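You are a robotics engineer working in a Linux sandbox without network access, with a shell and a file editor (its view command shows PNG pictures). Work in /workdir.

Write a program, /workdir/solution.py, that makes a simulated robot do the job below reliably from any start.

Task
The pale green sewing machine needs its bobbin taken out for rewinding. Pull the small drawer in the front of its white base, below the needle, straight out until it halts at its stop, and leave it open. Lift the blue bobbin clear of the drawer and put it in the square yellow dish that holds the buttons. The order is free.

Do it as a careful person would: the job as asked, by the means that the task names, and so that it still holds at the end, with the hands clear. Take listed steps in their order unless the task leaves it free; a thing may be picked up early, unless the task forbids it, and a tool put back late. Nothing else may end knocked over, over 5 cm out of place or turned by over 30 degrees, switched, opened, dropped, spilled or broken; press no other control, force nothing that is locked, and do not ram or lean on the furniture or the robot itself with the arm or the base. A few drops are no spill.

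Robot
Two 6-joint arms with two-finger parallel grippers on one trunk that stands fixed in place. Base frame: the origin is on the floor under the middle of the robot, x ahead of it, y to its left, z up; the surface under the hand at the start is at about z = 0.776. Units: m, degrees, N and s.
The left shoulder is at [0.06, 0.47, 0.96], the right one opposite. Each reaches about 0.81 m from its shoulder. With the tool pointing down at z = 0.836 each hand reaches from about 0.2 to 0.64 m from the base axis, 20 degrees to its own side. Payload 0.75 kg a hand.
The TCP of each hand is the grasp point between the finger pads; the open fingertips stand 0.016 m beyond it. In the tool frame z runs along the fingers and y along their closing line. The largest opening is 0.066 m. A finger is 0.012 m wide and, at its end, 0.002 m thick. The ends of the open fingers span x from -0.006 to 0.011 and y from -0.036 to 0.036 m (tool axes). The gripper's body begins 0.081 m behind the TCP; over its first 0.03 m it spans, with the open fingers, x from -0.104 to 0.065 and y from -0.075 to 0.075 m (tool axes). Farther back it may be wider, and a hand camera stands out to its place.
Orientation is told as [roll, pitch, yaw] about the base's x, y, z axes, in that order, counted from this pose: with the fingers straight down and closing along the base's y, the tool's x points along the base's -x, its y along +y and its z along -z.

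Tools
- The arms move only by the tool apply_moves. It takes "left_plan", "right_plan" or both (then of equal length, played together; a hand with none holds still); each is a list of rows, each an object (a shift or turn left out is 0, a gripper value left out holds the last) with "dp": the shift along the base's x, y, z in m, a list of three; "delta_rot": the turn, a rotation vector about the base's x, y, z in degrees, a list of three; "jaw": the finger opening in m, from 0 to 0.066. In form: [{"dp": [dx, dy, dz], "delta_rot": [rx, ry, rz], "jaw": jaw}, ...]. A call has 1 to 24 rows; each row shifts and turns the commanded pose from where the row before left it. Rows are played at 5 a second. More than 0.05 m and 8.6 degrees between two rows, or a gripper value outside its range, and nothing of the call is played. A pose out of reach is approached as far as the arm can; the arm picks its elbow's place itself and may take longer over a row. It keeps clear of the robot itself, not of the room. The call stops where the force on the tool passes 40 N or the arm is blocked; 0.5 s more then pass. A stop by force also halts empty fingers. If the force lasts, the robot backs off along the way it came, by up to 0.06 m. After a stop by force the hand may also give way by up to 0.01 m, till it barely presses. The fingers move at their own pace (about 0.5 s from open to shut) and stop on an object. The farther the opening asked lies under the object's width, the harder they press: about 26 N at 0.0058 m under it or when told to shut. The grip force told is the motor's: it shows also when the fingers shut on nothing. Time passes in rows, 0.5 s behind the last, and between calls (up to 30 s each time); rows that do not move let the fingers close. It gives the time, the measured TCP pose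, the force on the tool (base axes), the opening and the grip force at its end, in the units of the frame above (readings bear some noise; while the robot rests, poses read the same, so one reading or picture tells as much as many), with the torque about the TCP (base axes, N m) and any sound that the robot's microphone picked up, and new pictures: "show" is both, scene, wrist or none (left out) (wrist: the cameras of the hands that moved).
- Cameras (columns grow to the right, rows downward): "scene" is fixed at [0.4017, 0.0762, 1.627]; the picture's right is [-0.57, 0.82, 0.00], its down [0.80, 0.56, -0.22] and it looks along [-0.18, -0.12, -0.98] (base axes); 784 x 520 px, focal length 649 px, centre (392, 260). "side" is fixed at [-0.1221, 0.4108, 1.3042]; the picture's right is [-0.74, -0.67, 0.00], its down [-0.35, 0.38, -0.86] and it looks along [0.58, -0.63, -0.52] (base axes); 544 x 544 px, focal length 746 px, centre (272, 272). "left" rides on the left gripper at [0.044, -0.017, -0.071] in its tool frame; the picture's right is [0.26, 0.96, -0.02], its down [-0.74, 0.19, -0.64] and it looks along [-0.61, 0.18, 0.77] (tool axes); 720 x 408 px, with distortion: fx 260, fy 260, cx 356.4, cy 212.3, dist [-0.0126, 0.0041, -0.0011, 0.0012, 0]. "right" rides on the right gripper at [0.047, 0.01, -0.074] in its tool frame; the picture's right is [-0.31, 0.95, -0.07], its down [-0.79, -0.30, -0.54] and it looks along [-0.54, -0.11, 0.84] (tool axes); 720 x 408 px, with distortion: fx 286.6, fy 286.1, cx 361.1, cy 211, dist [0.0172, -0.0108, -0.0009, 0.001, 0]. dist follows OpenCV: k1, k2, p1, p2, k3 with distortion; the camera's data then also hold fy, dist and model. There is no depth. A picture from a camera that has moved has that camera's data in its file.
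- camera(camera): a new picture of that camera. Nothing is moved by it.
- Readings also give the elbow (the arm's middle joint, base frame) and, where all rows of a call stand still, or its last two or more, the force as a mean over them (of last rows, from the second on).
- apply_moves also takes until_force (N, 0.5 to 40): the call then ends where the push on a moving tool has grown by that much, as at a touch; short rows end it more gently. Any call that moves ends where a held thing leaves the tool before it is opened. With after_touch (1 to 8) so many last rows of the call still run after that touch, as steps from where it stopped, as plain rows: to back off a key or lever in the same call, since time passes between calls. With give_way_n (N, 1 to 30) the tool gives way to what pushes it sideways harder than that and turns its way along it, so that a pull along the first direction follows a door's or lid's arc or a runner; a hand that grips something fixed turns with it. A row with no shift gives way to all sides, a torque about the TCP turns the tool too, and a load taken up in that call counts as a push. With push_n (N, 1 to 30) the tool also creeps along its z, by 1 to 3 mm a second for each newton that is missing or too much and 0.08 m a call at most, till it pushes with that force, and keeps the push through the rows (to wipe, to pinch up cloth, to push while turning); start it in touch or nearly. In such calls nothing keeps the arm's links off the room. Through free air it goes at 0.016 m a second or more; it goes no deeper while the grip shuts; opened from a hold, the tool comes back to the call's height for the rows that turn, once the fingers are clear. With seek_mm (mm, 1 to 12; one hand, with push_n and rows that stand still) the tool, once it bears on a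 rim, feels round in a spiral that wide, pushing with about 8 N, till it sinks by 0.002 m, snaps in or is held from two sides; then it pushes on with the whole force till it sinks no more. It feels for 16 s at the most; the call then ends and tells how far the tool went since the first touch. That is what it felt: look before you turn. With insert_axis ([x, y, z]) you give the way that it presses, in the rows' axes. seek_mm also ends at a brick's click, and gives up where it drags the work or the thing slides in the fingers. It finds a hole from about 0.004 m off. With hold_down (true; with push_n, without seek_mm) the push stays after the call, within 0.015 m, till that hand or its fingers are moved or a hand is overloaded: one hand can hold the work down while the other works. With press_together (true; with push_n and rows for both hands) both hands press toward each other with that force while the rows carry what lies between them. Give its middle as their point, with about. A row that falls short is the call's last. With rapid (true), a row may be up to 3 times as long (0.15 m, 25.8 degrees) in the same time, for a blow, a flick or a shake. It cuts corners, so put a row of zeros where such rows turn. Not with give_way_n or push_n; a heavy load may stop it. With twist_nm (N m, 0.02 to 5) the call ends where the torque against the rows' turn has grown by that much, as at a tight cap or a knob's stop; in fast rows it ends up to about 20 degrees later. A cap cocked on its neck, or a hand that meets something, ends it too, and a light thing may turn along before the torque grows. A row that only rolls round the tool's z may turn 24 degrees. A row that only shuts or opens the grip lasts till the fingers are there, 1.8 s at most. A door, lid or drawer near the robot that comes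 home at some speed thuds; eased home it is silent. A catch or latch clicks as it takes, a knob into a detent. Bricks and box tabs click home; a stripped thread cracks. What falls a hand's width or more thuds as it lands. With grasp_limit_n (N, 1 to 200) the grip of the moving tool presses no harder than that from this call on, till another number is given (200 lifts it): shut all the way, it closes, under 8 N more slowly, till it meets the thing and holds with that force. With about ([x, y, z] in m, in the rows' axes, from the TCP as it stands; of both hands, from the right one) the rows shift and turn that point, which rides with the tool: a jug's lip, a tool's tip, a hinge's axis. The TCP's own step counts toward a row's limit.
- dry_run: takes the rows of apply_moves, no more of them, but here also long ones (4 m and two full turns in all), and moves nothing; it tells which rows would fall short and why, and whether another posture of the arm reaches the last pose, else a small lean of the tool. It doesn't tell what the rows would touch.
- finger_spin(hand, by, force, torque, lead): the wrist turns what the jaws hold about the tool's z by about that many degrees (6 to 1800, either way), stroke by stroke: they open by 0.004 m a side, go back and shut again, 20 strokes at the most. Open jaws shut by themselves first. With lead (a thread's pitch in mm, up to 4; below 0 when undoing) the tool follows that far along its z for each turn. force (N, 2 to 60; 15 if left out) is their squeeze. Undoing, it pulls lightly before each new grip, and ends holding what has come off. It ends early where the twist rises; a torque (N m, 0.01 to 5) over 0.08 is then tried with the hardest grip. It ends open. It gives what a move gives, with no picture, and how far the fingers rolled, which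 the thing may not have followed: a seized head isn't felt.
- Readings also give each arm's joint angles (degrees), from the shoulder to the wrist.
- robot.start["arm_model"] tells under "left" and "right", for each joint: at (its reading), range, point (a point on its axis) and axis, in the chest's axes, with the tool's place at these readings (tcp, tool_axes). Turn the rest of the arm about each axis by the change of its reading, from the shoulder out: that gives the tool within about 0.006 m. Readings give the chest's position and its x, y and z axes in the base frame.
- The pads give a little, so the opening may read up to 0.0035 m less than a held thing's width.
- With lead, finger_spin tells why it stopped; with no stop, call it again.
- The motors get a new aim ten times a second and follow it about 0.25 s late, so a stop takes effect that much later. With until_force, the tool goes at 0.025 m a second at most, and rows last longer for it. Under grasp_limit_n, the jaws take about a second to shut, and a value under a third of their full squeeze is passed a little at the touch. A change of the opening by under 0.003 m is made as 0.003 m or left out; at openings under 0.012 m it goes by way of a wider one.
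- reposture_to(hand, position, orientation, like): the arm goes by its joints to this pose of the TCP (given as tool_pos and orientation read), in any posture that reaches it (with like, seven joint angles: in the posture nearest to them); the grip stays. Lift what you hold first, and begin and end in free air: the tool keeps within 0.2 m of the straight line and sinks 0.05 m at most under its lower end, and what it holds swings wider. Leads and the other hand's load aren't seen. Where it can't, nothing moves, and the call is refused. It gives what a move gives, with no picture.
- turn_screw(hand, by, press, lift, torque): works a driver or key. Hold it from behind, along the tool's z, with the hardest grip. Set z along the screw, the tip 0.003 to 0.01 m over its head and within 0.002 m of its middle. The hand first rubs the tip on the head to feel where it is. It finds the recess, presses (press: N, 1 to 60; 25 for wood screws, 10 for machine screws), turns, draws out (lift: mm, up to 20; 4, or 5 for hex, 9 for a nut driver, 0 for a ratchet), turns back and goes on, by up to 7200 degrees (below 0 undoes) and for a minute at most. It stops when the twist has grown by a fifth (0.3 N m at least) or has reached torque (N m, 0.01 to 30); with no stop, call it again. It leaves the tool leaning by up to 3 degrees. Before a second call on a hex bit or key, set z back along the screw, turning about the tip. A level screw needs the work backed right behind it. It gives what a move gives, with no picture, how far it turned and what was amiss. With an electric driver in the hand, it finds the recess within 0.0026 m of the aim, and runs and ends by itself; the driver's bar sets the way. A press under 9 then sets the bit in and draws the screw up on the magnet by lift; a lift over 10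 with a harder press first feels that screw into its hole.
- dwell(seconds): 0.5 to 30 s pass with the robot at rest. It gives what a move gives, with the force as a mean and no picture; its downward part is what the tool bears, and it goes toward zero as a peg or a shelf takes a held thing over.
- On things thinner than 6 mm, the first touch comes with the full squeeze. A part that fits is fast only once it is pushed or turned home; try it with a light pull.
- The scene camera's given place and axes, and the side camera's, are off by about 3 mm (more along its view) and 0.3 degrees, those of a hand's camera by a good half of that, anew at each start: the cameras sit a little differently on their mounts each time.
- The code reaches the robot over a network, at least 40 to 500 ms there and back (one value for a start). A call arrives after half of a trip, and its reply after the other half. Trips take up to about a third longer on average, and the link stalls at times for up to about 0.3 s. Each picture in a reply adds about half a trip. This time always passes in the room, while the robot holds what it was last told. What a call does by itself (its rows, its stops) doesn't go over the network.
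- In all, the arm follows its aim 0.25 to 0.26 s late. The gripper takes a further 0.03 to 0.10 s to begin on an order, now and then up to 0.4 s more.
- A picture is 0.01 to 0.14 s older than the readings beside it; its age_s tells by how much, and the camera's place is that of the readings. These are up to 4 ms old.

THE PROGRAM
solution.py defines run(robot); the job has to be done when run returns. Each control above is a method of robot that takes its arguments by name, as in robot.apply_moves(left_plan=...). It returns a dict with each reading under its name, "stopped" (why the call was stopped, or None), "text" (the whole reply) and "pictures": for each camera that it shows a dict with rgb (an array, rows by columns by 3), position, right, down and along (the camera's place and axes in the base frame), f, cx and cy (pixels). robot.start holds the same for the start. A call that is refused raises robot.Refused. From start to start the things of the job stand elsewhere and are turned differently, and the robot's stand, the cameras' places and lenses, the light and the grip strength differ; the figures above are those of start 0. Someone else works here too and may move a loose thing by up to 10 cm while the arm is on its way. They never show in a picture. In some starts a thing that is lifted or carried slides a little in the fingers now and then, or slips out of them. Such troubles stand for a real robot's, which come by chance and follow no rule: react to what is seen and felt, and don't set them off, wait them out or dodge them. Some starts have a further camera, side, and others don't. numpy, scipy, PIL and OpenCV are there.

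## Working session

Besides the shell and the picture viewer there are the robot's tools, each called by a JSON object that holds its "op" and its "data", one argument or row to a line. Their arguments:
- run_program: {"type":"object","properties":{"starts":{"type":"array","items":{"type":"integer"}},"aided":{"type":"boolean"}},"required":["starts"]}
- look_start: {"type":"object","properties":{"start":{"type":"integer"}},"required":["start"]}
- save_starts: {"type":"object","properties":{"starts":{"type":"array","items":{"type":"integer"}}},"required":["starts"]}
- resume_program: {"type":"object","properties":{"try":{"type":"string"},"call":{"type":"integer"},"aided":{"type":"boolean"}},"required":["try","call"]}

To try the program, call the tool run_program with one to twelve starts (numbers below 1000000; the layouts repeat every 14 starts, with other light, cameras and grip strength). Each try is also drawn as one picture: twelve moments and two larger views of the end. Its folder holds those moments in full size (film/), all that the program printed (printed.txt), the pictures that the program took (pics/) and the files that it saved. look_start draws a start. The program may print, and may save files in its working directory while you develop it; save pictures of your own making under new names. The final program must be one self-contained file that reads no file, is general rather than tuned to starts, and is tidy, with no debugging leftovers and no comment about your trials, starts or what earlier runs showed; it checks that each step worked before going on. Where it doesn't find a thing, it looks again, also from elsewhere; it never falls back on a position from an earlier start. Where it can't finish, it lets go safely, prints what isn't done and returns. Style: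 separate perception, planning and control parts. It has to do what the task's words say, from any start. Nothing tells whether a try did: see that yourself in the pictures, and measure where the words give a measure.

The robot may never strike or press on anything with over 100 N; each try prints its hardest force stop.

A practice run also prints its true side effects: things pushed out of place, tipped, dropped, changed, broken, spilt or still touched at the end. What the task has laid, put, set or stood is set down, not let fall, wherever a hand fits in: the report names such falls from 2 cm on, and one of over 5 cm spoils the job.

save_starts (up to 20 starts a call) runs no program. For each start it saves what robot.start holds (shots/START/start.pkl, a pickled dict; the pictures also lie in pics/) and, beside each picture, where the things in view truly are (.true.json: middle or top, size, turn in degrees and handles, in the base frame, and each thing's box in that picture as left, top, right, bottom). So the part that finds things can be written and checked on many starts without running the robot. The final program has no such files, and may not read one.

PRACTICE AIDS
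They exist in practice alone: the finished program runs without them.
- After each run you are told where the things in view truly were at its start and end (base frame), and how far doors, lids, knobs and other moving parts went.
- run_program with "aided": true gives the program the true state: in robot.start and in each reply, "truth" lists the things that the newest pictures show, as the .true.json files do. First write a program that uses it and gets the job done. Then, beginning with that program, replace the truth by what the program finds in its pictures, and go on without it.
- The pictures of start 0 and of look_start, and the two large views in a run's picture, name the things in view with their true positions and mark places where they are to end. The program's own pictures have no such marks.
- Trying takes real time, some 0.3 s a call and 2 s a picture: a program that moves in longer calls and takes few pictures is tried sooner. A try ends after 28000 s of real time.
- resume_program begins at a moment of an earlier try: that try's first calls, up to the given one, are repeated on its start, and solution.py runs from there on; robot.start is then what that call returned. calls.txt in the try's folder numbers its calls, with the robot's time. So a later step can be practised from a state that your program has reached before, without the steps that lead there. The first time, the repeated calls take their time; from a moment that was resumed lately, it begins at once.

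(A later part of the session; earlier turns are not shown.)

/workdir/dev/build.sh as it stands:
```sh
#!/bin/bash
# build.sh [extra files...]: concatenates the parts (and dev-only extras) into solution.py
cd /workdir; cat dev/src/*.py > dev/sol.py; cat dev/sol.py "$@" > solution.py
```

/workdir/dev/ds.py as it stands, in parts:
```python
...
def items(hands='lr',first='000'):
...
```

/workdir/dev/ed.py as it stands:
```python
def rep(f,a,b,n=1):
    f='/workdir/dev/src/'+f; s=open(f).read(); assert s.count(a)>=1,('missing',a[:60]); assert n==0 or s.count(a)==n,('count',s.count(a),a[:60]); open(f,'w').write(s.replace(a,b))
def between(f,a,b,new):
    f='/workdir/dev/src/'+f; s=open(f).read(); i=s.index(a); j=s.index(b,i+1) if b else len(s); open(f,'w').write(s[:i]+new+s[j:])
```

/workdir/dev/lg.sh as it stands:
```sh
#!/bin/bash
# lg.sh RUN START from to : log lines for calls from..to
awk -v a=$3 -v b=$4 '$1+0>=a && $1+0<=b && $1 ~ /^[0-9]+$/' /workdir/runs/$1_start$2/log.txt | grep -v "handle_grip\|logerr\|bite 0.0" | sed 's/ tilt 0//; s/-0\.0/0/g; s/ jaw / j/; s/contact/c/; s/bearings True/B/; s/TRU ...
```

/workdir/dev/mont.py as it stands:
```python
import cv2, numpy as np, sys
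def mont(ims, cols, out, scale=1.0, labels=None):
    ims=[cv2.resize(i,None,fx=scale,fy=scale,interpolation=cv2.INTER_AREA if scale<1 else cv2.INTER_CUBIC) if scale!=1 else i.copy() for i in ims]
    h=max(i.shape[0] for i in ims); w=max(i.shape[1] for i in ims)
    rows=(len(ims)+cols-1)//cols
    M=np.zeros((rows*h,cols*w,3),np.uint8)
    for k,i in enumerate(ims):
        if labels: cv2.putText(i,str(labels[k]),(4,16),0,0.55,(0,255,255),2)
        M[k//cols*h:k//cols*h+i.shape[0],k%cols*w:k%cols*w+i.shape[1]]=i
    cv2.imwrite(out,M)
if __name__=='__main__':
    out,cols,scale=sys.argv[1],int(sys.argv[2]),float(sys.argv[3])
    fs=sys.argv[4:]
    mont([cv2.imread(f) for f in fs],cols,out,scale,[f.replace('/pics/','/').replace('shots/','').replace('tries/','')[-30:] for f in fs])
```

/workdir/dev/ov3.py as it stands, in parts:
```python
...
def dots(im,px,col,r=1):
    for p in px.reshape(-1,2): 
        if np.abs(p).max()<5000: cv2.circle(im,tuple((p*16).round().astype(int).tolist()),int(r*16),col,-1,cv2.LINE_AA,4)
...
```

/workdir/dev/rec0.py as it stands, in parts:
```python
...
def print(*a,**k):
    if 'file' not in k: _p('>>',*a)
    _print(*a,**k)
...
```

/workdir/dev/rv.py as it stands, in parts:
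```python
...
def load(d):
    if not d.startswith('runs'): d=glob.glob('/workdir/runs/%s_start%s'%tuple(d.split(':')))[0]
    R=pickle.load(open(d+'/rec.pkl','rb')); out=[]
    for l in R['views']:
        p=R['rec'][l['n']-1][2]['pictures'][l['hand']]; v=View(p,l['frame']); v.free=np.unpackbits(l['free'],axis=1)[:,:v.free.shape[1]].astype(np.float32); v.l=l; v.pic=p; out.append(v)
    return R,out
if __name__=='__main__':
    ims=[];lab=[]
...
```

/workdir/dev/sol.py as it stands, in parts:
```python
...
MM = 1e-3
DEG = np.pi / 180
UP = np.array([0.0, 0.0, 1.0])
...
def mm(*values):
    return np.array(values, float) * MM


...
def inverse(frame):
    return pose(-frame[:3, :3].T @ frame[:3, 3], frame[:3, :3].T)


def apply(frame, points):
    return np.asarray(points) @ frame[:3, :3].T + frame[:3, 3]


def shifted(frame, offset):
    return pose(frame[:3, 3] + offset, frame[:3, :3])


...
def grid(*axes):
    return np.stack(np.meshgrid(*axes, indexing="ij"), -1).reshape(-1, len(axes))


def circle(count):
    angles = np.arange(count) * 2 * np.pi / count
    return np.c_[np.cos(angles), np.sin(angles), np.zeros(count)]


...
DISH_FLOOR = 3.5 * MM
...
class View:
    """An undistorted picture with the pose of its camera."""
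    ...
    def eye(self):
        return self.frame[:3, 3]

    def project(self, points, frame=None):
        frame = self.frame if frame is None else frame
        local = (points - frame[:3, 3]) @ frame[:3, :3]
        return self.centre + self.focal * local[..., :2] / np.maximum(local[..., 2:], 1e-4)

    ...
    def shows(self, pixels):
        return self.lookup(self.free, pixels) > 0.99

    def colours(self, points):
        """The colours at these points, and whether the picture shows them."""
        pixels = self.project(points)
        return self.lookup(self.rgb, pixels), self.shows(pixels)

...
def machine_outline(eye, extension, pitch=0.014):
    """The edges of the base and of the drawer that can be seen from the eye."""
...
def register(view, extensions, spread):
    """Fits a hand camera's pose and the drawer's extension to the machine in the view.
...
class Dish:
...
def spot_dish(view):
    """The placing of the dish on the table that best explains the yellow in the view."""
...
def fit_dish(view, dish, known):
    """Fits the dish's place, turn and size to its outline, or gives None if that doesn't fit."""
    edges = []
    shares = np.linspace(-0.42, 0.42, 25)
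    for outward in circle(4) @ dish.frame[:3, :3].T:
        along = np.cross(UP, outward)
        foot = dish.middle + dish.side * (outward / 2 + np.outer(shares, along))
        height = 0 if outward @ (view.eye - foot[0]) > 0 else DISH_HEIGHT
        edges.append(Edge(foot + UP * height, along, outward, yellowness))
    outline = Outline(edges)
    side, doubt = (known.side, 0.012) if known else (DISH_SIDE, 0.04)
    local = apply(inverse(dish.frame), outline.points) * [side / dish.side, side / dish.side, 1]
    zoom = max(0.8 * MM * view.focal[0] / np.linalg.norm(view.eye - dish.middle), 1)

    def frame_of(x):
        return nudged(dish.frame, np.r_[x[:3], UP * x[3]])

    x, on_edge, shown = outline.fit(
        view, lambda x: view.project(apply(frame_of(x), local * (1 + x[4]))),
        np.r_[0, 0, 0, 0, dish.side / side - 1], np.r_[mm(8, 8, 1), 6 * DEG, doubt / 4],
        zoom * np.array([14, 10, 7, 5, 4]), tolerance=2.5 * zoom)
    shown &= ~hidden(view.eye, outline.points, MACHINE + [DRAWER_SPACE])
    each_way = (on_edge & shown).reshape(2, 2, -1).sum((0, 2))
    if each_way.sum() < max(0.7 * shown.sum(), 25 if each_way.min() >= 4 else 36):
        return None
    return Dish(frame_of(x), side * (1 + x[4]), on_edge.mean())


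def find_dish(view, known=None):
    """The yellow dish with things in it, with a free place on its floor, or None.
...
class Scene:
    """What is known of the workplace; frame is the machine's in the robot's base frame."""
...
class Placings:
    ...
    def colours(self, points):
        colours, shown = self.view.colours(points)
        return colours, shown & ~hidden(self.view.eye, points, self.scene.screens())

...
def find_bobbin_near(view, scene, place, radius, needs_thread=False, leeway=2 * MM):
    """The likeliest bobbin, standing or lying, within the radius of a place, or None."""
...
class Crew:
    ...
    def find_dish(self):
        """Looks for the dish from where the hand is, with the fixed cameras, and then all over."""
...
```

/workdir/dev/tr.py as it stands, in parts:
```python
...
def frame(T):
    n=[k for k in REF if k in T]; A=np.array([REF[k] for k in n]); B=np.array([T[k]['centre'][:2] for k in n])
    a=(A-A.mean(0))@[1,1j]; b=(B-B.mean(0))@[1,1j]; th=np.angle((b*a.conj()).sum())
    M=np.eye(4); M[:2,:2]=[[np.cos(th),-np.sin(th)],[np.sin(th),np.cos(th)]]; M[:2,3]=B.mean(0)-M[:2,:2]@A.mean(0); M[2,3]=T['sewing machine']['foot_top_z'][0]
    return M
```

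```bash
cd /workdir/dev && python rv.py 0.6 027:315,7,8,93,97,100,103,120,126,145,150,169 027:317,13; cd ..; dev/lg.sh 027 315 137 221 | grep "B q\|bearings" | cut -c1-120; cat dev/src/20_machine.py
```

```text
137 bearings False q -1.00 ext 55.3 T 55.0 jump (0.0 0.0 0.0) (0.0 0.0 0.0)
142 B q -1.00 ext 61.2 T 55.0 jump (-1.0 4.2 -5.3) (0.8 -1.8 -2.5)
156 bearings False q -1.00 ext 61.2 T 55.0 jump (0.0 0.0 0.0) (0.0 0.0 0.0)
159 bearings False q -1.00 ext 61.2 T 55.0 jump (0.0 0.0 0.0) (0.0 0.0 0.0)
167 B q -1.00 ext 55.2 T 55.0 jump (-4.1 -1.1 -1.0) (-0.5 1.2 -0.2)
169 B q -1.00 ext 55.1 T 55.0 jump (3.6 0.0 -1.4) (0.1 -0.9 0.6)
174 B q -1.00 ext 60.9 T 55.0 jump (-0.6 -0.1 0.7) (-0.1 -0.4 -0.1)
216 bearings False q -1.00 ext 60.9 T 55.0 jump (0.0 0.0 0.0) (0.0 0.0 0.0)
219 B q -1.00 ext 58.0 T 55.0 jump (8.7 2.5 1.7) (1.1 0.8 0.7)


# --------------------------------------------------------------------------------------
# Perception: the machine and its drawer
# --------------------------------------------------------------------------------------

def line_edge(eye, a, b, outward, channel, part, rounding=0.0, pitch=0.014):
    """A straight edge sampled about evenly as seen from the eye; a rounded one by its axis."""
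    along = unit(b - a)
    dense = np.linspace(a, b, 400)
    seen_length = np.cumsum(np.linalg.norm(np.diff(unit(dense - eye), axis=0), axis=1))
    count = max(int(seen_length[-1] / pitch), 1)
    points = dense[np.searchsorted(seen_length, (np.arange(count) + 0.5) / count * seen_length[-1])]
    across = unit(np.cross(along, a - eye))
    across = across * np.sign(across @ outward)
    return Edge(points + rounding * across, along, across, channel, part)


def box_silhouette(eye, box, rounding, channel, part, pitch):
    core = box + np.array([[rounding], [-rounding]])
    edges = []
    for axis, i, j in ((0, 1, 2), (1, 2, 0), (2, 0, 1)):
        for end_i, end_j in itertools.product((0, 1), repeat=2):
            a, outward = core[0].copy(), np.zeros(3)
            a[i], a[j] = core[end_i, i], core[end_j, j]
            outward[i], outward[j] = 2 * end_i - 1, 2 * end_j - 1
            facing = (eye - a) * outward > rounding
            if facing[i] != facing[j]:
                b = a.copy()
                b[axis] = core[1, axis]
                edges.append(line_edge(eye, a, b, outward, channel, part, rounding, pitch))
    return edges


def handle_silhouette(eye, box):
    """Both sides of the bent wire that fills the box."""
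    radius = (box[1, 2] - box[0, 2]) / 2
    corner = np.array([box[0, 0] + radius, box[1, 1] - radius, box[:, 2].mean()])
    bend = corner + HANDLE_BEND * (circle(16)[4:9] + [1, -1, 0])
    half = np.vstack([np.linspace([box[1, 0], *corner[1:]], bend[0], 8)[2:-1], bend,
                      np.linspace(bend[-1], corner * [1, 0, 1], 7)[1:-1]])
    wire = np.vstack([half, half[::-1] * [1, -1, 1]])
    along = unit(np.gradient(wire, axis=0))
    across = unit(np.cross(along, wire - eye))
    return [Edge(wire + side * radius * across, along, side * across, paleness, "handle")
            for side in (-1, 1)]


def unhidden(eye, edges, boxes, margin, against_table=False):
    """The edges without the points behind a box, and if asked also those in front of one."""
    boxes = [box + np.array([[-margin], [margin]]) for box in boxes]
    depth = 3.0 if against_table else 1.0
    return [edge.only(~hidden(eye, eye + depth * (edge.points - eye), boxes)) for edge in edges]


def machine_outline(eye, extension, pitch=0.014):
    """The edges of the base and of the drawer that can be seen from the eye."""
    plate, handle, tray = (drawn(box, extension) for box in (PLATE, HANDLE, TRAY))
    margin = 0.012 * np.linalg.norm(eye)
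    edges = unhidden(eye, box_silhouette(eye, BASE, BASE_ROUNDING, paleness, "base", pitch * 1.5),
                     [COLUMN, BEAM, HEAD, *FITTINGS, plate, handle, tray], margin)
    edges += unhidden(eye, box_silhouette(eye, plate, PLATE_ROUNDING, greenness, "plate", pitch),
                      [handle, BASE + [[2 * margin], [0]], HEAD], margin)
    if -eye[0] > 0.3 * eye[2]:
        lintel = line_edge(eye, MOUTH[1] * [1, -0.9, 1], MOUTH[1] * [1, 0.9, 1], -UP, lightness,
                           "base", pitch=pitch)
        edges += unhidden(eye, [lintel], [plate], 0.8 * margin)
    if np.linalg.norm(eye) < 0.3:
        rims = [line_edge(eye, np.array([tray[0, 0], y, tray[1, 2]]),
                          np.array([tray[1, 0], y, tray[1, 2]]), np.array([0, y, 0]), greyness,
                          "tray", pitch=pitch) for y in tray[:, 1]]
        edges += unhidden(eye, rims + handle_silhouette(eye, handle), [BASE, plate], margin,
                          against_table=True)
    return Outline(edges)


class MachineSearch:
    """Scores placings of the pale machine on the wooden table in one view."""

    def __init__(self, view):
        def filled(box, *counts):
            return grid(*(np.linspace(low + 12 * MM, high - 12 * MM, count)
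                          for low, high, count in zip(*box, counts)))
        self.view = view
        self.white = grid(mm(10, 28), np.arange(-320, 81, 26) * MM, mm(55))
        self.green = np.vstack([filled(COLUMN, 2, 2, 4), filled(BEAM, 2, 7, 2)])
        self.rest = np.vstack([filled(BASE, 3, 7, 2), grid(mm(-25), mm(-15, -5, 5, 15), mm(24))])
        self.table = np.vstack([grid(mm(-18, -50), np.arange(-350, 111, 20) * MM, [0]),
                                grid(np.arange(0, 191, 20) * MM, mm(-354, 104, 130), [0]),
                                grid(mm(215), np.arange(-350, 111, 40) * MM, [0])])
        warm = warmth(view.rgb)
        coloured = np.maximum(ramp(warm, 0.3, 0.42), ramp(warm, -0.25, -0.4))
        pale = (1 - coloured) * ramp(view.rgb.mean(-1), 70, 120)
        green = np.clip(log_ratio(view.rgb, 1, 0), -0.2, 0.2)
        maps = np.float32(np.dstack([pale, coloured, pale * green]))
        self.maps = cv2.GaussianBlur(maps, (0, 0), 2)

    def score(self, frames):
        def read(points):
            placed = points @ frames[:, :3, :3].transpose(0, 2, 1) + frames[:, None, :3, 3]
            return self.view.lookup(self.maps, self.view.project(placed)).sum(1).T
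        eye = apply(inverse(frames[len(frames) // 2]), self.view.eye)
        white, green = read(self.white), read(self.green)
        body = white + green + read(self.rest)
        table = read(self.table[~hidden(eye, self.table, MACHINE)])
        tint = green[2] / (green[0] + 1) - white[2] / (white[0] + 1)
        return (body[0] - 3 * body[1] + table[1] - 2 * table[0]
                + 2 * ramp(tint, 0, 0.08) * np.minimum(white[0], green[0]))


def locate_machine(views):
    """The machine's frame from views whose poses are in the base frame, or None."""
    searches = [MachineSearch(view) for view in views]

    def frame_of(x):
        return pose(x[:3], turn(UP * x[3]))

    def best_near(centre, offsets):
        candidates = centre + offsets
        frames = np.tile(np.eye(4), (len(candidates), 1, 1))
        frames[:, :3, 3] = candidates[:, :3]
        frames[:, :3, :3] = Rotation.from_rotvec(candidates[:, 3:] * UP).as_matrix()
        score = sum(search.score(frames) for search in searches)
        return score.max(), candidates[score.argmax()]

    def fit_edges(view, guess):
        outline = machine_outline(apply(inverse(frame_of(guess)), view.eye), 0.0, pitch=0.005)
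        step, on_edge, shown = outline.fit(
            view, lambda x: view.project(apply(frame_of(guess + x), outline.points)), np.zeros(4),
            np.r_[mm(20, 20, 6), 4 * DEG], (24, 18, 13, 9, 6, 4, 3, 3),
            inverse(frame_of(guess)) @ view.frame)
        return guess + step, on_edge.sum() * (on_edge.sum() > 0.65 * shown.sum())

    steps = mm(-50, -25, 0, 25, 50)
    coarse = grid(steps, steps, [0], np.arange(-32, 33, 8) * DEG)
    fine = grid(np.arange(-18, 19, 6) * MM, np.arange(-30, 31, 6) * MM, [0],
                np.arange(-6, 7, 2) * DEG)
    cells = grid(np.arange(0.3, 0.7, 0.125), np.arange(-0.625, 0.88, 0.125), [TABLE_HEIGHT], [0])
    rough = sorted((best_near(cell, coarse) for cell in cells), key=lambda r: -r[0])[:4]
    score, guess = max((best_near(x, fine) for _, x in rough), key=lambda r: r[0])
    fits, counts = zip(*(fit_edges(view, guess) for view in views))
    if score < 100 * np.sqrt(len(views)) or max(counts) < 35:
        return None
    return frame_of(np.average(fits, 0, np.square(counts)))


def register(view, extensions, spread):
    """Fits a hand camera's pose and the drawer's extension to the machine in the view.

    spread holds how far the camera's place, its turn and the nearest of the extensions may
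    be off. Corrects the view's pose and gives the extension, or None if the drawer isn't seen.
    """
    spreads = np.repeat(spread, (3, 3, 1))
    expected = view.frame
    radius = 2.2 * view.focal[0] * np.hypot(spread[1], spread[0] / np.linalg.norm(view.eye))
    shifts = grid(*[np.arange(-(radius // 4), radius // 4 + 1) * 4] * 2)

    def rough_steps(extension):
        outline = machine_outline(expected[:3, 3], extension)
        pixels, normals = view.project(outline.points, expected), outline.normals(view, expected)
        score = np.where(outline.part == "plate", 2, 1) @ outline.support(
            view, pixels[:, None] + shifts, normals, 4)
        for _ in range(3):
            shift = shifts[score.argmax()]
            score[np.linalg.norm(shifts - shift, axis=1) < 14] = 0
            yield np.r_[0, 0, 0, expected[:3, :3] @ [shift[1], -shift[0], 0] / view.focal[0], 0]

    def fit(extension, step):
        for reaches in ((16, 11, 7, 5), (4, 2.5, 2.5)):
            camera = nudged(expected, step)
            outline = machine_outline(camera[:3, 3], extension + step[6])
            sliding = outline.part != "base"
            points = outline.points - np.outer(sliding, OUTWARD * step[6])
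            step, on_edge, shown = outline.fit(
                view, lambda x: view.project(points + np.outer(sliding, OUTWARD * x[6]),
                                             nudged(expected, x)),
                step, spreads / 2, reaches, camera)
        share = min(on_edge.sum() / max(shown.sum(), 60),
                    on_edge[sliding].sum() / max(shown[sliding].sum(), 40))
        return share * on_edge.sum(), share, step, extension + step[6]

    _, share, step, extension = max((fit(e, step) for e in extensions for step in rough_steps(e)),
                                    key=lambda result: result[0])
    if share < 0.55:
        return None
    view.frame = nudged(expected, step)
    return extension
```

View /workdir/dev/a.png

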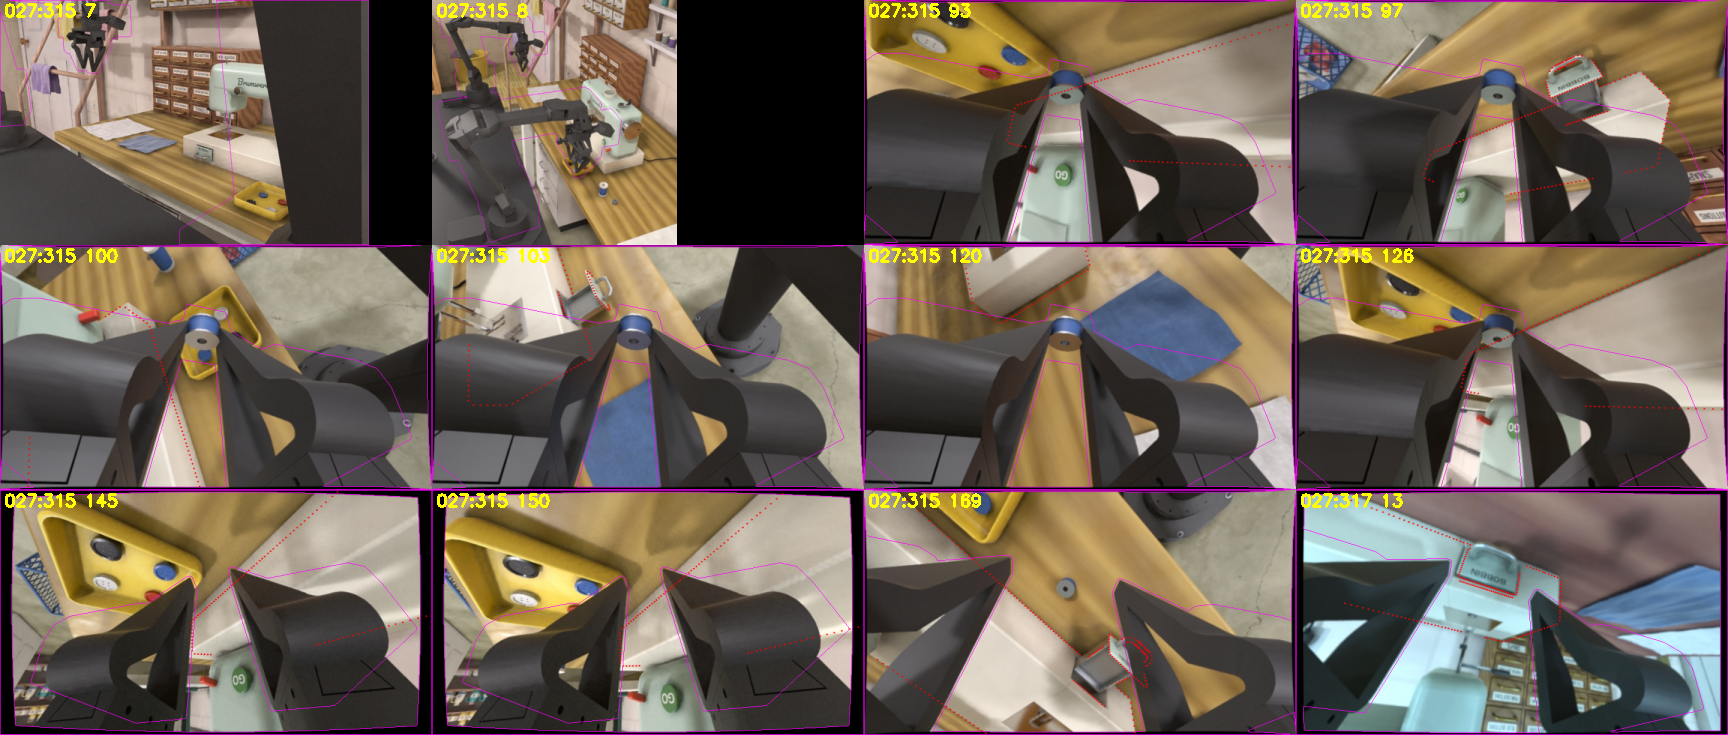

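```bash
cd /workdir/dev && cat > z2.py <<'E'
from rv import *
ims=[];lab=[]
for a in sys.argv[1:]:
    d,*ns=a.split(','); R,V=load(d)
    for v in V:
        l=v.l
        if str(l['n']) not in ns: continue
        c=v.project(mm(-30,0,30)[None])[0]; k=2.5; x0,y0=int(np.clip(c[0]-160,0,400)),int(np.clip(c[1]-100,0,208))
        im=cv2.resize(np.uint8(v.pic['rgb'])[...,::-1].copy() if 0 else np.uint8(v.rgb[y0:y0+200,x0:x0+320,::-1]),None,fx=k,fy=k,interpolation=cv2.INTER_CUBIC)
        P=v.project(machine_outline(v.eye,l['e'] if 0 else E.get((d,l['n']),l['e'])).points) if 0 else None
        nxt=[w.l['e'] for w in V if w.l['n']>l['n']]; e=nxt[0] if nxt else .058
        P=v.project(machine_outline(v.eye,e).points); P=P[v.shows(P)]
        dots(im,(P-[x0,y0]+.5)*k-.5,(0,0,255),1.2); ims.append(im); lab.append('%s %d e%.1f'%(d,l['n'],e*1000))
mont(ims,2,'/workdir/dev/a.png',1,lab)
E
python z2.py 027:315,142,174,219 027:317,13; cd ../runs; for f in 0[12]*/log.txt; do awk -v f=$f '/== deliver_bobbin/{d=1;n=0;s=""} d&&/ dish /{s=s" "($3=="None"?"N":"Y")} d&&/open_by|== f/{if(s!=" Y")print f,s; else k++; d=0}' $f; done; grep -c "== deliver" 0[12]*/log.txt | awk -F: '{s+=$2}END{print s}'
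```

```text
011_start5/log.txt  N
011_start5/log.txt  N
011_start5/log.txt  N
011_start5/log.txt  N
011_start5/log.txt  N
011_start7/log.txt 
013_start10/log.txt  N
013_start10/log.txt  N
013_start10/log.txt  N
013_start10/log.txt  N
013_start10/log.txt  N
013_start10/log.txt  N
013_start10/log.txt  N
013_start10/log.txt  N
013_start10/log.txt  N
013_start10/log.txt  N
013_start10/log.txt  N
013_start10/log.txt  N
013_start10/log.txt  N
013_start10/log.txt  N
013_start10/log.txt  N
013_start10/log.txt  N
013_start10/log.txt  N
013_start10/log.txt  N
013_start10/log.txt  N
013_start10/log.txt  N
013_start10/log.txt  N
013_start10/log.txt  N
013_start10/log.txt  N
013_start10/log.txt  N
013_start10/log.txt  N
013_start10/log.txt  N
013_start10/log.txt  N
013_start10/log.txt  N
013_start5/log.txt  N
013_start5/log.txt  N
013_start5/log.txt  N
013_start5/log.txt  N
013_start5/log.txt  N
015_start105/log.txt 
015_start109/log.txt 
016_start105/log.txt 
018_start32/log.txt 
018_start37/log.txt 
019_start10/log.txt 
019_start12/log.txt 
019_start8/log.txt 
019_start9/log.txt 
020_start12/log.txt 
020_start8/log.txt 
020_start9/log.txt 
021_start12/log.txt 
021_start8/log.txt 
021_start9/log.txt 
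022_start201/log.txt  N Y Y
022_start206/log.txt  N Y Y
027_start315/log.txt  N N N N N N N N Y
027_start318/log.txt  N N Y
133
```

View /workdir/dev/a.png

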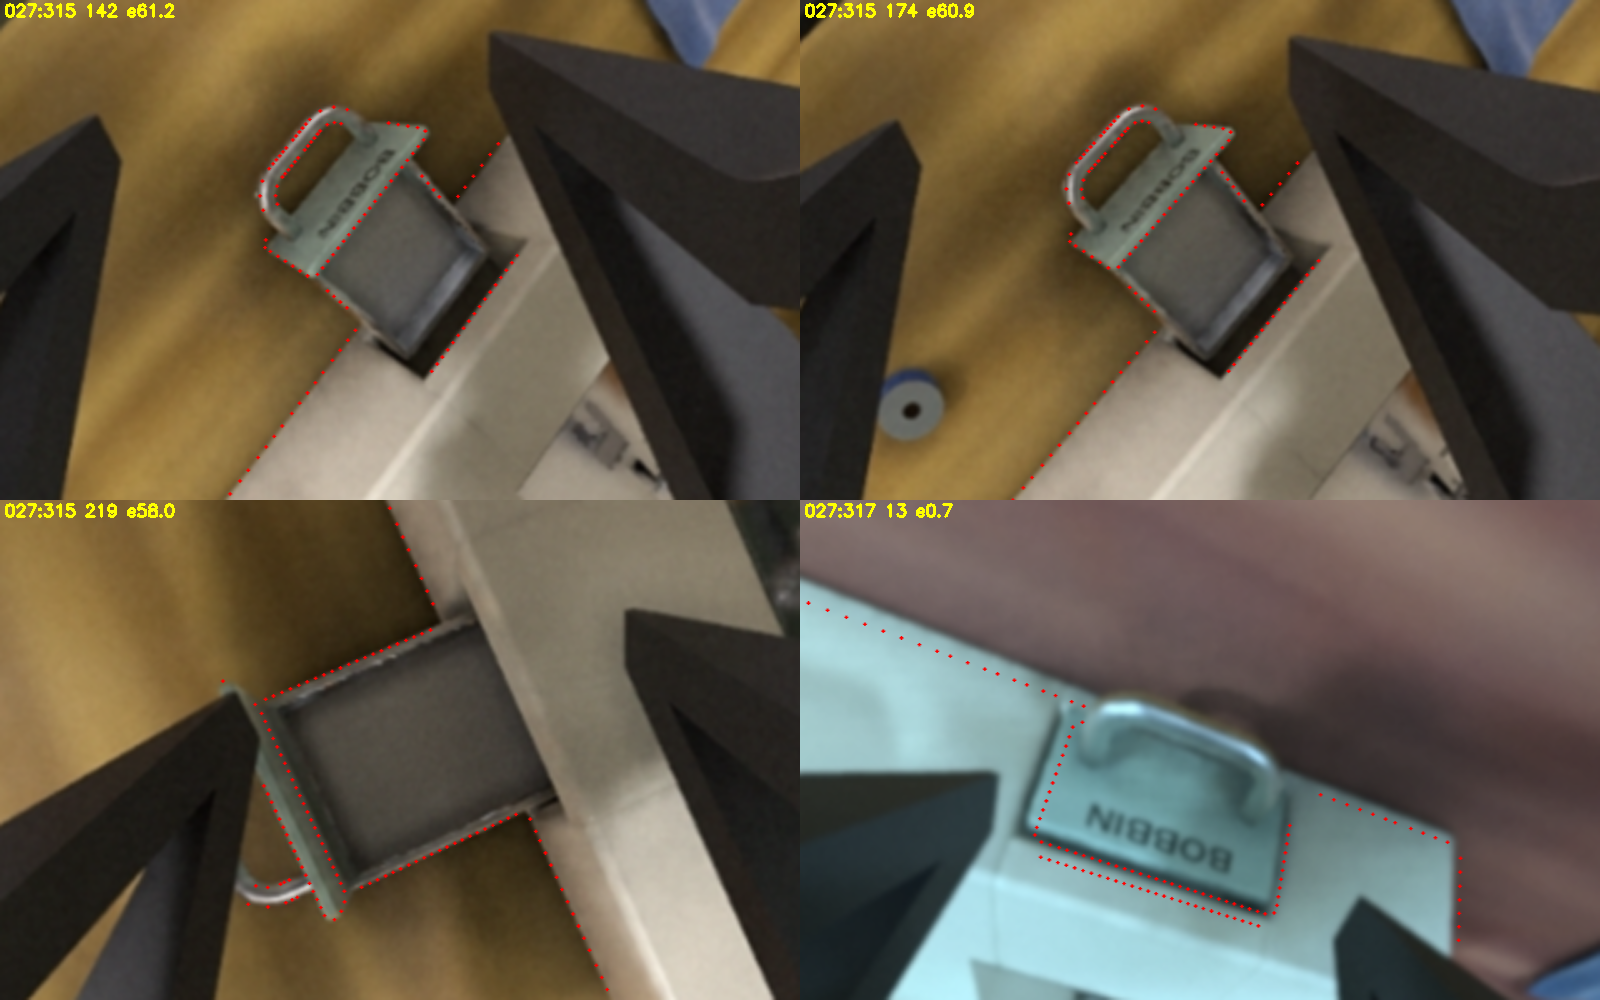

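```bash
cd /workdir/dev && cat > tmp.py <<'E'
from rv import *
import sol,inspect
src=inspect.getsource(sol.register).replace("    if share < 0.55:","    print('  share %.2f'%share,(step*[1e3,1e3,1e3,57,57,57,1e3]).round(1),round(extension*1000,1))\n    if share < 0.55:")
src=src.replace("        return share * on_edge.sum()","        if VB: print('    ',{p:(int(on_edge[outline.part==p].sum()),int(shown[outline.part==p].sum())) for p in set(outline.part.tolist())})\n        return share * on_edge.sum()")
exec(src); VB=1
R,V=load('027:317')
for v in V:
    if v.l['n'] in (13,22,24):
        for d in (.3,1):
            print(v.l['n'],d); v.frame=v.l['exp']; register(v,[v.l['e']],(d*.015,d*4*DEG,.001))
R,V=load('027:315'); VB=0
for v in V:
    if v.l['n'] in (142,174):
        v.frame=v.l['exp']; register(v,[.055],(.015,4*DEG,.001)); print(find_bobbin_near(v,Scene(np.eye(4),.055),mm(-61,-106,0),.03))
        v.frame=v.l['exp']; register(v,np.linspace(0,.055,7),(.015,4*DEG,.004))
E
python tmp.py
```

```text
13 0.3
     {'base': (87, 97), 'plate': (17, 53)}
     {'base': (87, 97), 'plate': (23, 53)}
     {'base': (87, 97), 'plate': (22, 53)}
  share 0.43 [ 1.2  0.6  0.4  0.  -0.6  1.  -0.3] 0.4
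13 1
     {'base': (87, 97), 'plate': (26, 54)}
     {'base': (87, 97), 'plate': (25, 54)}
     {'base': (87, 97), 'plate': (26, 54)}
  share 0.48 [ 1.9 -0.1  0.1  0.3 -0.6  1.3 -0.3] 0.4
22 0.3
     {'base': (90, 101), 'plate': (38, 53)}
     {'base': (90, 101), 'plate': (32, 53)}
     {'base': (90, 101), 'plate': (38, 53)}
  share 0.72 [ 1.7  0.7  0.5  0.4 -0.6  0.7 -0.3] -0.2
22 1
     {'base': (89, 99), 'plate': (34, 53)}
     {'base': (89, 99), 'plate': (38, 53)}
     {'base': (90, 100), 'plate': (39, 53)}
  share 0.74 [ 2.1  0.1  0.4  0.6 -0.6  0.8 -0.3] -0.2
24 0.3
     {'base': (97, 112), 'plate': (39, 65)}
     {'base': (97, 112), 'plate': (40, 65)}
     {'base': (97, 112), 'plate': (41, 65)}
  share 0.63 [ 0.3 -0.4 -0.1  0.1 -0.   0.2 -0.1] -0.1
24 1
     {'base': (97, 112), 'plate': (44, 65)}
     {'base': (97, 112), 'plate': (44, 65)}
     {'base': (97, 112), 'plate': (44, 65)}
  share 0.68 [ 0.5 -0.7 -0.   0.2 -0.   0.3 -0.1] -0.1
  share 0.68 [ 1.4  4.3 -6.8  1.4 -1.5 -3.5  0.2] 55.2
None
  share 0.94 [-4.9  4.5 -6.8  0.8 -1.8 -2.5  6.2] 61.2
  share 0.72 [ 4.5  1.6  0.8  0.1 -0.1 -1.3  0.1] 55.1
Bobbin(middle=array([-0.06277516, -0.10687013,  0.0058    ]), axis=array([0., 0., 1.]), certainty=np.float64(0.9977892285927505))
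  share 0.92 [-1.5  0.9  0.7 -0.3 -0.4 -0.2  6. ] 61.0
```

```bash
cd /workdir/dev && cat > mk_shut.py <<'E'
from rv import *
import os; os.chdir('/workdir')
out=[];done=set()
for d in sorted(glob.glob('/workdir/runs/0[12]*_start*/rec.pkl'))[::-1]:
    d=d[9:-8]; s=d.split('start')[1]
    if s in done: continue
    try: R,V=load(d)
    except Exception: continue
    vs=[v for v in V if v.l['hand'][0] in 'lr' and v.l['e']<.005 and v.l['n']<26]
    if vs: done.add(s)
    for v in vs[:4]: out.append(dict(name='%s:%s %d'%(d[5:8],s,v.l['n']),pic=v.pic,exp=v.l['exp'],frame=v.frame,free=v.l['free']))
pickle.dump(out,open('dev/shut.pkl','wb')); print(len(out),len(done))
E
python mk_shut.py; cat > t_shut.py <<'E'
from ds import *
import sol,inspect
src=inspect.getsource(sol.register); i=src.index("    if share <"); exec(src[:i]+"    return share,step,extension")
def shut():
    for o in pickle.load(open('/workdir/dev/shut.pkl','rb')):
        v=View(o['pic'],o['exp']); v.free=np.unpackbits(o['free'],axis=1)[:,:v.free.shape[1]].astype(np.float32); yield v,o
if __name__=='__main__':
    R=[]
    for v,o in shut():
        s,st,e=register(v,np.linspace(0,.055,7),(.015,4*DEG,.004)); R.append((round(s,2),o['name'],round(e*1000,1)))
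    R.sort(); print(np.percentile([r[0] for r in R],[1,5,10,25,50])); print([(float(a),b,float(c)) for a,b,c in R[:14]]); print(np.percentile([r[2] for r in R],[0,1,10,50,90,99,100]))
E
time python t_shut.py
```

```text
154 51
[0.7118 0.79   0.81   0.87   0.93  ]
[(0.64, '027:317 11', 0.7), (0.68, '027:317 16', 0.0), (0.74, '010:1 17', 0.9), (0.75, '014:15 16', 1.2), (0.75, '018:37 14', -0.0), (0.76, '018:101 20', 0.4), (0.76, '027:317 13', -0.5), (0.79, '015:107 15', 0.2), (0.79, '018:32 13', 1.1), (0.79, '022:206 11', -0.3), (0.79, '023:208 15', 1.2), (0.79, '027:317 22', -0.5), (0.79, '027:318 11', -0.4), (0.81, '013:13 15', 1.7)]
[-0.5   -0.447 -0.1    0.1    0.97   1.547  1.7  ]
real	1m51.968s
user	1m52.895s
sys	0m4.599s
```

```bash
cd /workdir/dev && cat > mk_over.py <<'E'
from rv import *
import os; os.chdir('/workdir')
out=[]
for d in sorted(glob.glob('/workdir/runs/0[12]*_start*/rec.pkl')):
    d=d[9:-8]; s=d.split('start')[1]
    if d[5:8]<'014': continue
    try: R,V=load(d)
    except Exception: continue
    vs=[v for v in V if v.l['hand'][0] in 'lr' and .008<v.l['jaw']<.0215 and v.l['dish'] and np.linalg.norm((v.eye-v.l['dish'][0][:3,3]))<.2]
    for v in vs[:3]: out.append(dict(name='%s:%s %d'%(d[5:8],s,v.l['n']),pic=v.pic,frame=v.frame,free=v.l['free'],dish=v.l['dish']))
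pickle.dump(out,open('dev/over.pkl','wb')); print(len(out))
E
python mk_over.py; cat > t_over.py <<'E'
from ds import *
from ov3 import dots
def over():
    for o in pickle.load(open('/workdir/dev/over.pkl','rb')):
        v=View(o['pic'],o['frame']); v.free=np.unpackbits(o['free'],axis=1)[:,:v.free.shape[1]].astype(np.float32); yield v,Dish(*o['dish']),o
if __name__=='__main__':
    ims=[];lab=[]
    for v,k,o in over():
        if find_dish(v,k): continue
        r=spot_dish(v); f=[fit_dish(v,g,k) for g in(k,r)]
        steps=np.arange(-38,39)*MM; sh=v.colours(apply(k.frame,grid(steps,steps,[DISH_FLOOR])))[1].mean()
        print(o['name'],'rough %.2f'%r.certainty,[x and round(x.certainty,2) for x in f],'floor shown %.2f'%sh)
        im=np.uint8(v.rgb[...,::-1]).copy(); cv2.drawContours(im,cv2.findContours(np.uint8(v.free<.5),cv2.RETR_LIST,cv2.CHAIN_APPROX_SIMPLE)[0],-1,(255,0,255),1)
        P=np.vstack([k.side*(o_/2+np.outer(np.linspace(-.5,.5,20),np.cross(UP,o_)))+UP*.02 for o_ in circle(4)]); dots(im,v.project(apply(k.frame,P)),(0,0,255),1.2)
        ims.append(im); lab.append(o['name'])
    mont(ims,3,'/workdir/dev/a.png',.75,lab)
E
python t_over.py
```

```text
62
018:27 80 rough 0.88 [None, np.float64(0.49)] floor shown 0.44
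019:12 177 rough 0.47 [None, None] floor shown 0.62
020:8 253 rough 1.12 [None, np.float64(0.51)] floor shown 0.40
022:201 101 rough 0.87 [None, None] floor shown 0.64
022:206 75 rough 0.80 [None, None] floor shown 0.83
027:315 93 rough 0.54 [None, None] floor shown 0.79
027:318 83 rough 0.79 [None, None] floor shown 0.68
```

View /workdir/dev/a.png

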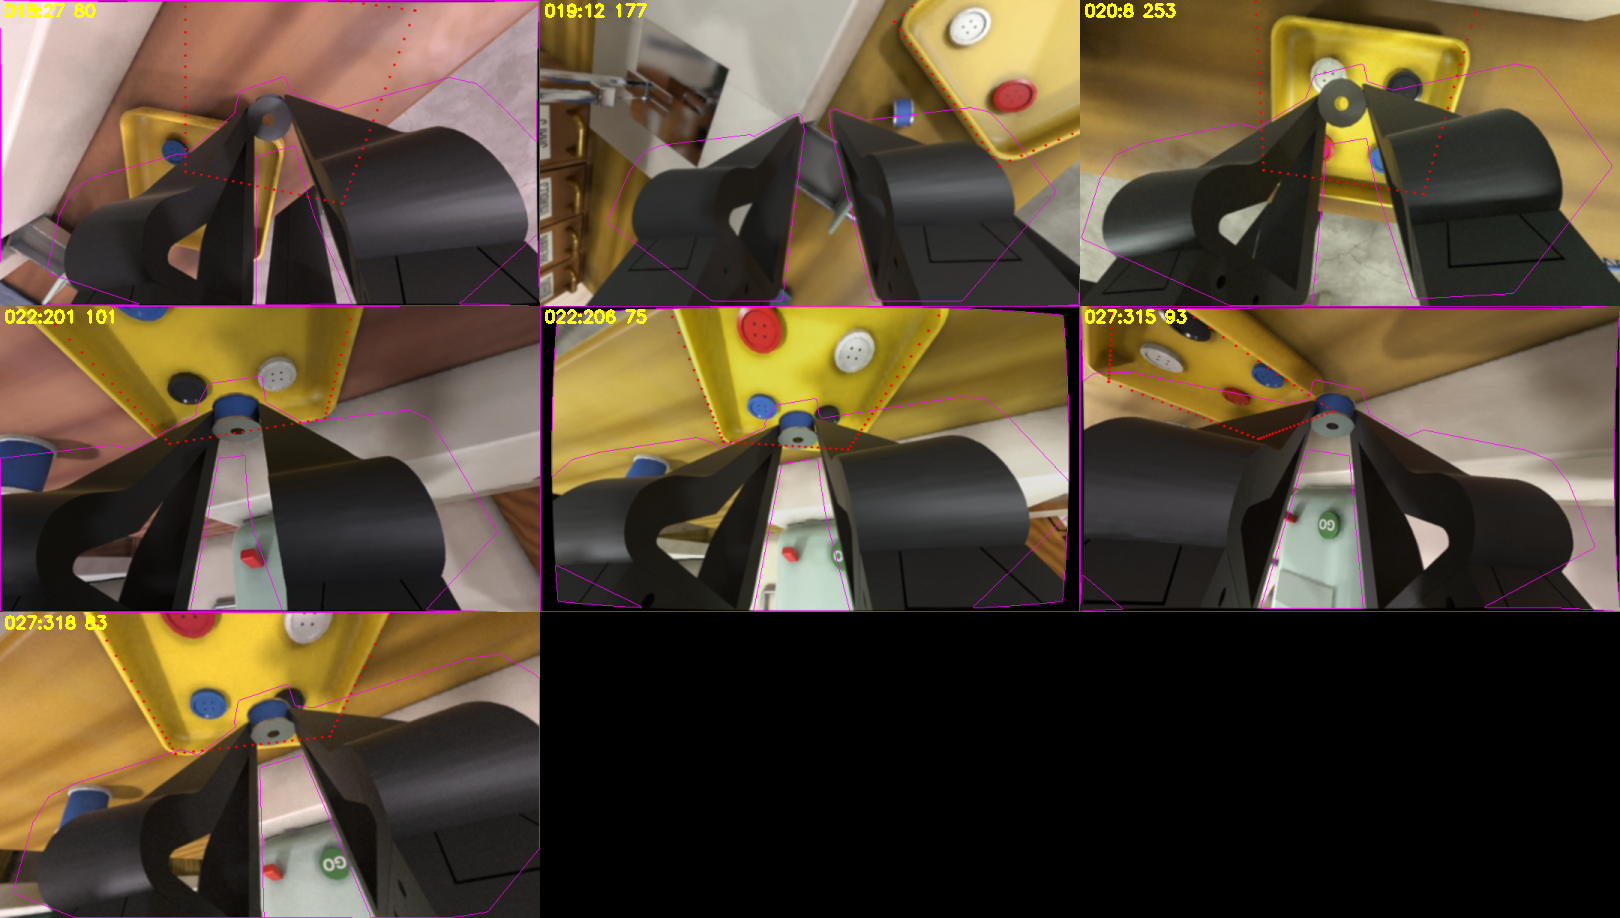

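```bash
cd /workdir/dev && cat > t_over2.py <<'E'
from t_over import *
import sol
res={}
for v,k,o in over():
    if o['name'][:6] in('018:27','020:8 ','019:12'): continue
    r=spot_dish(v); sol.spot_dish=lambda v,r=r:r
    t=find_dish(v,k); res.setdefault(0,[]).append(-1 if t is None else np.linalg.norm(t.middle-k.middle)); t=t or k
    for d in (20,35,50,75,100):
        for u in circle(8):
            f=find_dish(v,Dish(shifted(k.frame,k.frame[:3,:3]@u*d*MM),k.side))
            res.setdefault(d,[]).append(-1 if f is None else np.abs(apply(inverse(t.frame),f.free_spot)[:2]).max())
for d,a in res.items(): a=np.array(a); print(d,len(a),'none',(a<0).sum(),'>15',(a>.015).sum(),'>25',(a>.025).sum(),'>35',(a>.035).sum(),'max %.0f'%(a.max()*1000))
E
python t_over2.py; python - <<'E'
from ed import *
rep('30_dish.py','''    if each_way.sum() < max(0.7 * shown.sum(), 25 if each_way.min() >= 4 else 36):
''','''    enough = 25 if each_way.min() >= 4 or dish is known else 36
    if each_way.sum() < max(0.7 * shown.sum(), enough):
''')
E
./build.sh dev/rec0.py; python t_over2.py;  python t_over.py
```

```text
0 56 none 4 >15 3 >25 1 >35 1 max 97
20 448 none 52 >15 2 >25 1 >35 1 max 36
35 448 none 53 >15 3 >25 3 >35 2 max 53
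50 448 none 55 >15 1 >25 1 >35 1 max 53
75 448 none 56 >15 0 >25 0 >35 0 max 8
100 448 none 57 >15 0 >25 0 >35 0 max 8
0 56 none 1 >15 4 >25 2 >35 1 max 97
20 448 none 41 >15 11 >25 2 >35 0 max 27
35 448 none 51 >15 4 >25 3 >35 2 max 61
50 448 none 55 >15 1 >25 1 >35 1 max 50
75 448 none 56 >15 0 >25 0 >35 0 max 8
100 448 none 57 >15 0 >25 0 >35 0 max 8
018:27 80 rough 0.88 [None, np.float64(0.49)] floor shown 0.44
019:12 177 rough 0.47 [None, None] floor shown 0.62
020:8 253 rough 1.12 [None, np.float64(0.51)] floor shown 0.40
027:315 93 rough 0.54 [None, None] floor shown 0.79
```

```bash
cd /workdir/dev && cat > tmp.py <<'E'
from t_over import *
import sol
for v,k,o in over():
    t=find_dish(v,k)
    if t and (np.linalg.norm(t.middle-k.middle)>.009 or o['name'][4:7] in('201','206','318')): print(o['name'],((t.middle-k.middle)*1000).round(),((t.free_spot-k.middle)*1000).round(),round(t.certainty,2))
E
python tmp.py
```

```text
014:22 51 [-9.  4. -5.] [-9.  4. -2.] 0.5
016:7 90 [-5. 13.  0.] [-5. 13.  4.] 0.39
017:12 57 [6. 7. 3.] [6. 7. 6.] 0.55
018:101 89 [-12.  96.  -1.] [-12.  96.   2.] 0.49
019:10 153 [-21.  -1.  -9.] [-21.  -1.  -5.] 0.49
020:8 269 [10. -0. -1.] [10. -0.  2.] 0.38
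022:201 101 [-26.   6.   7.] [-26.   7.  10.] 0.29
022:204 55 [-13.  -0.  -4.] [-13.  -0.  -1.] 0.54
022:206 75 [-1.  3.  3.] [-1.  3.  6.] 0.34
027:316 55 [-16.   1.  -2.] [-16.   1.   1.] 0.46
027:318 83 [-2. -2.  1.] [-2. -2.  5.] 0.31
```

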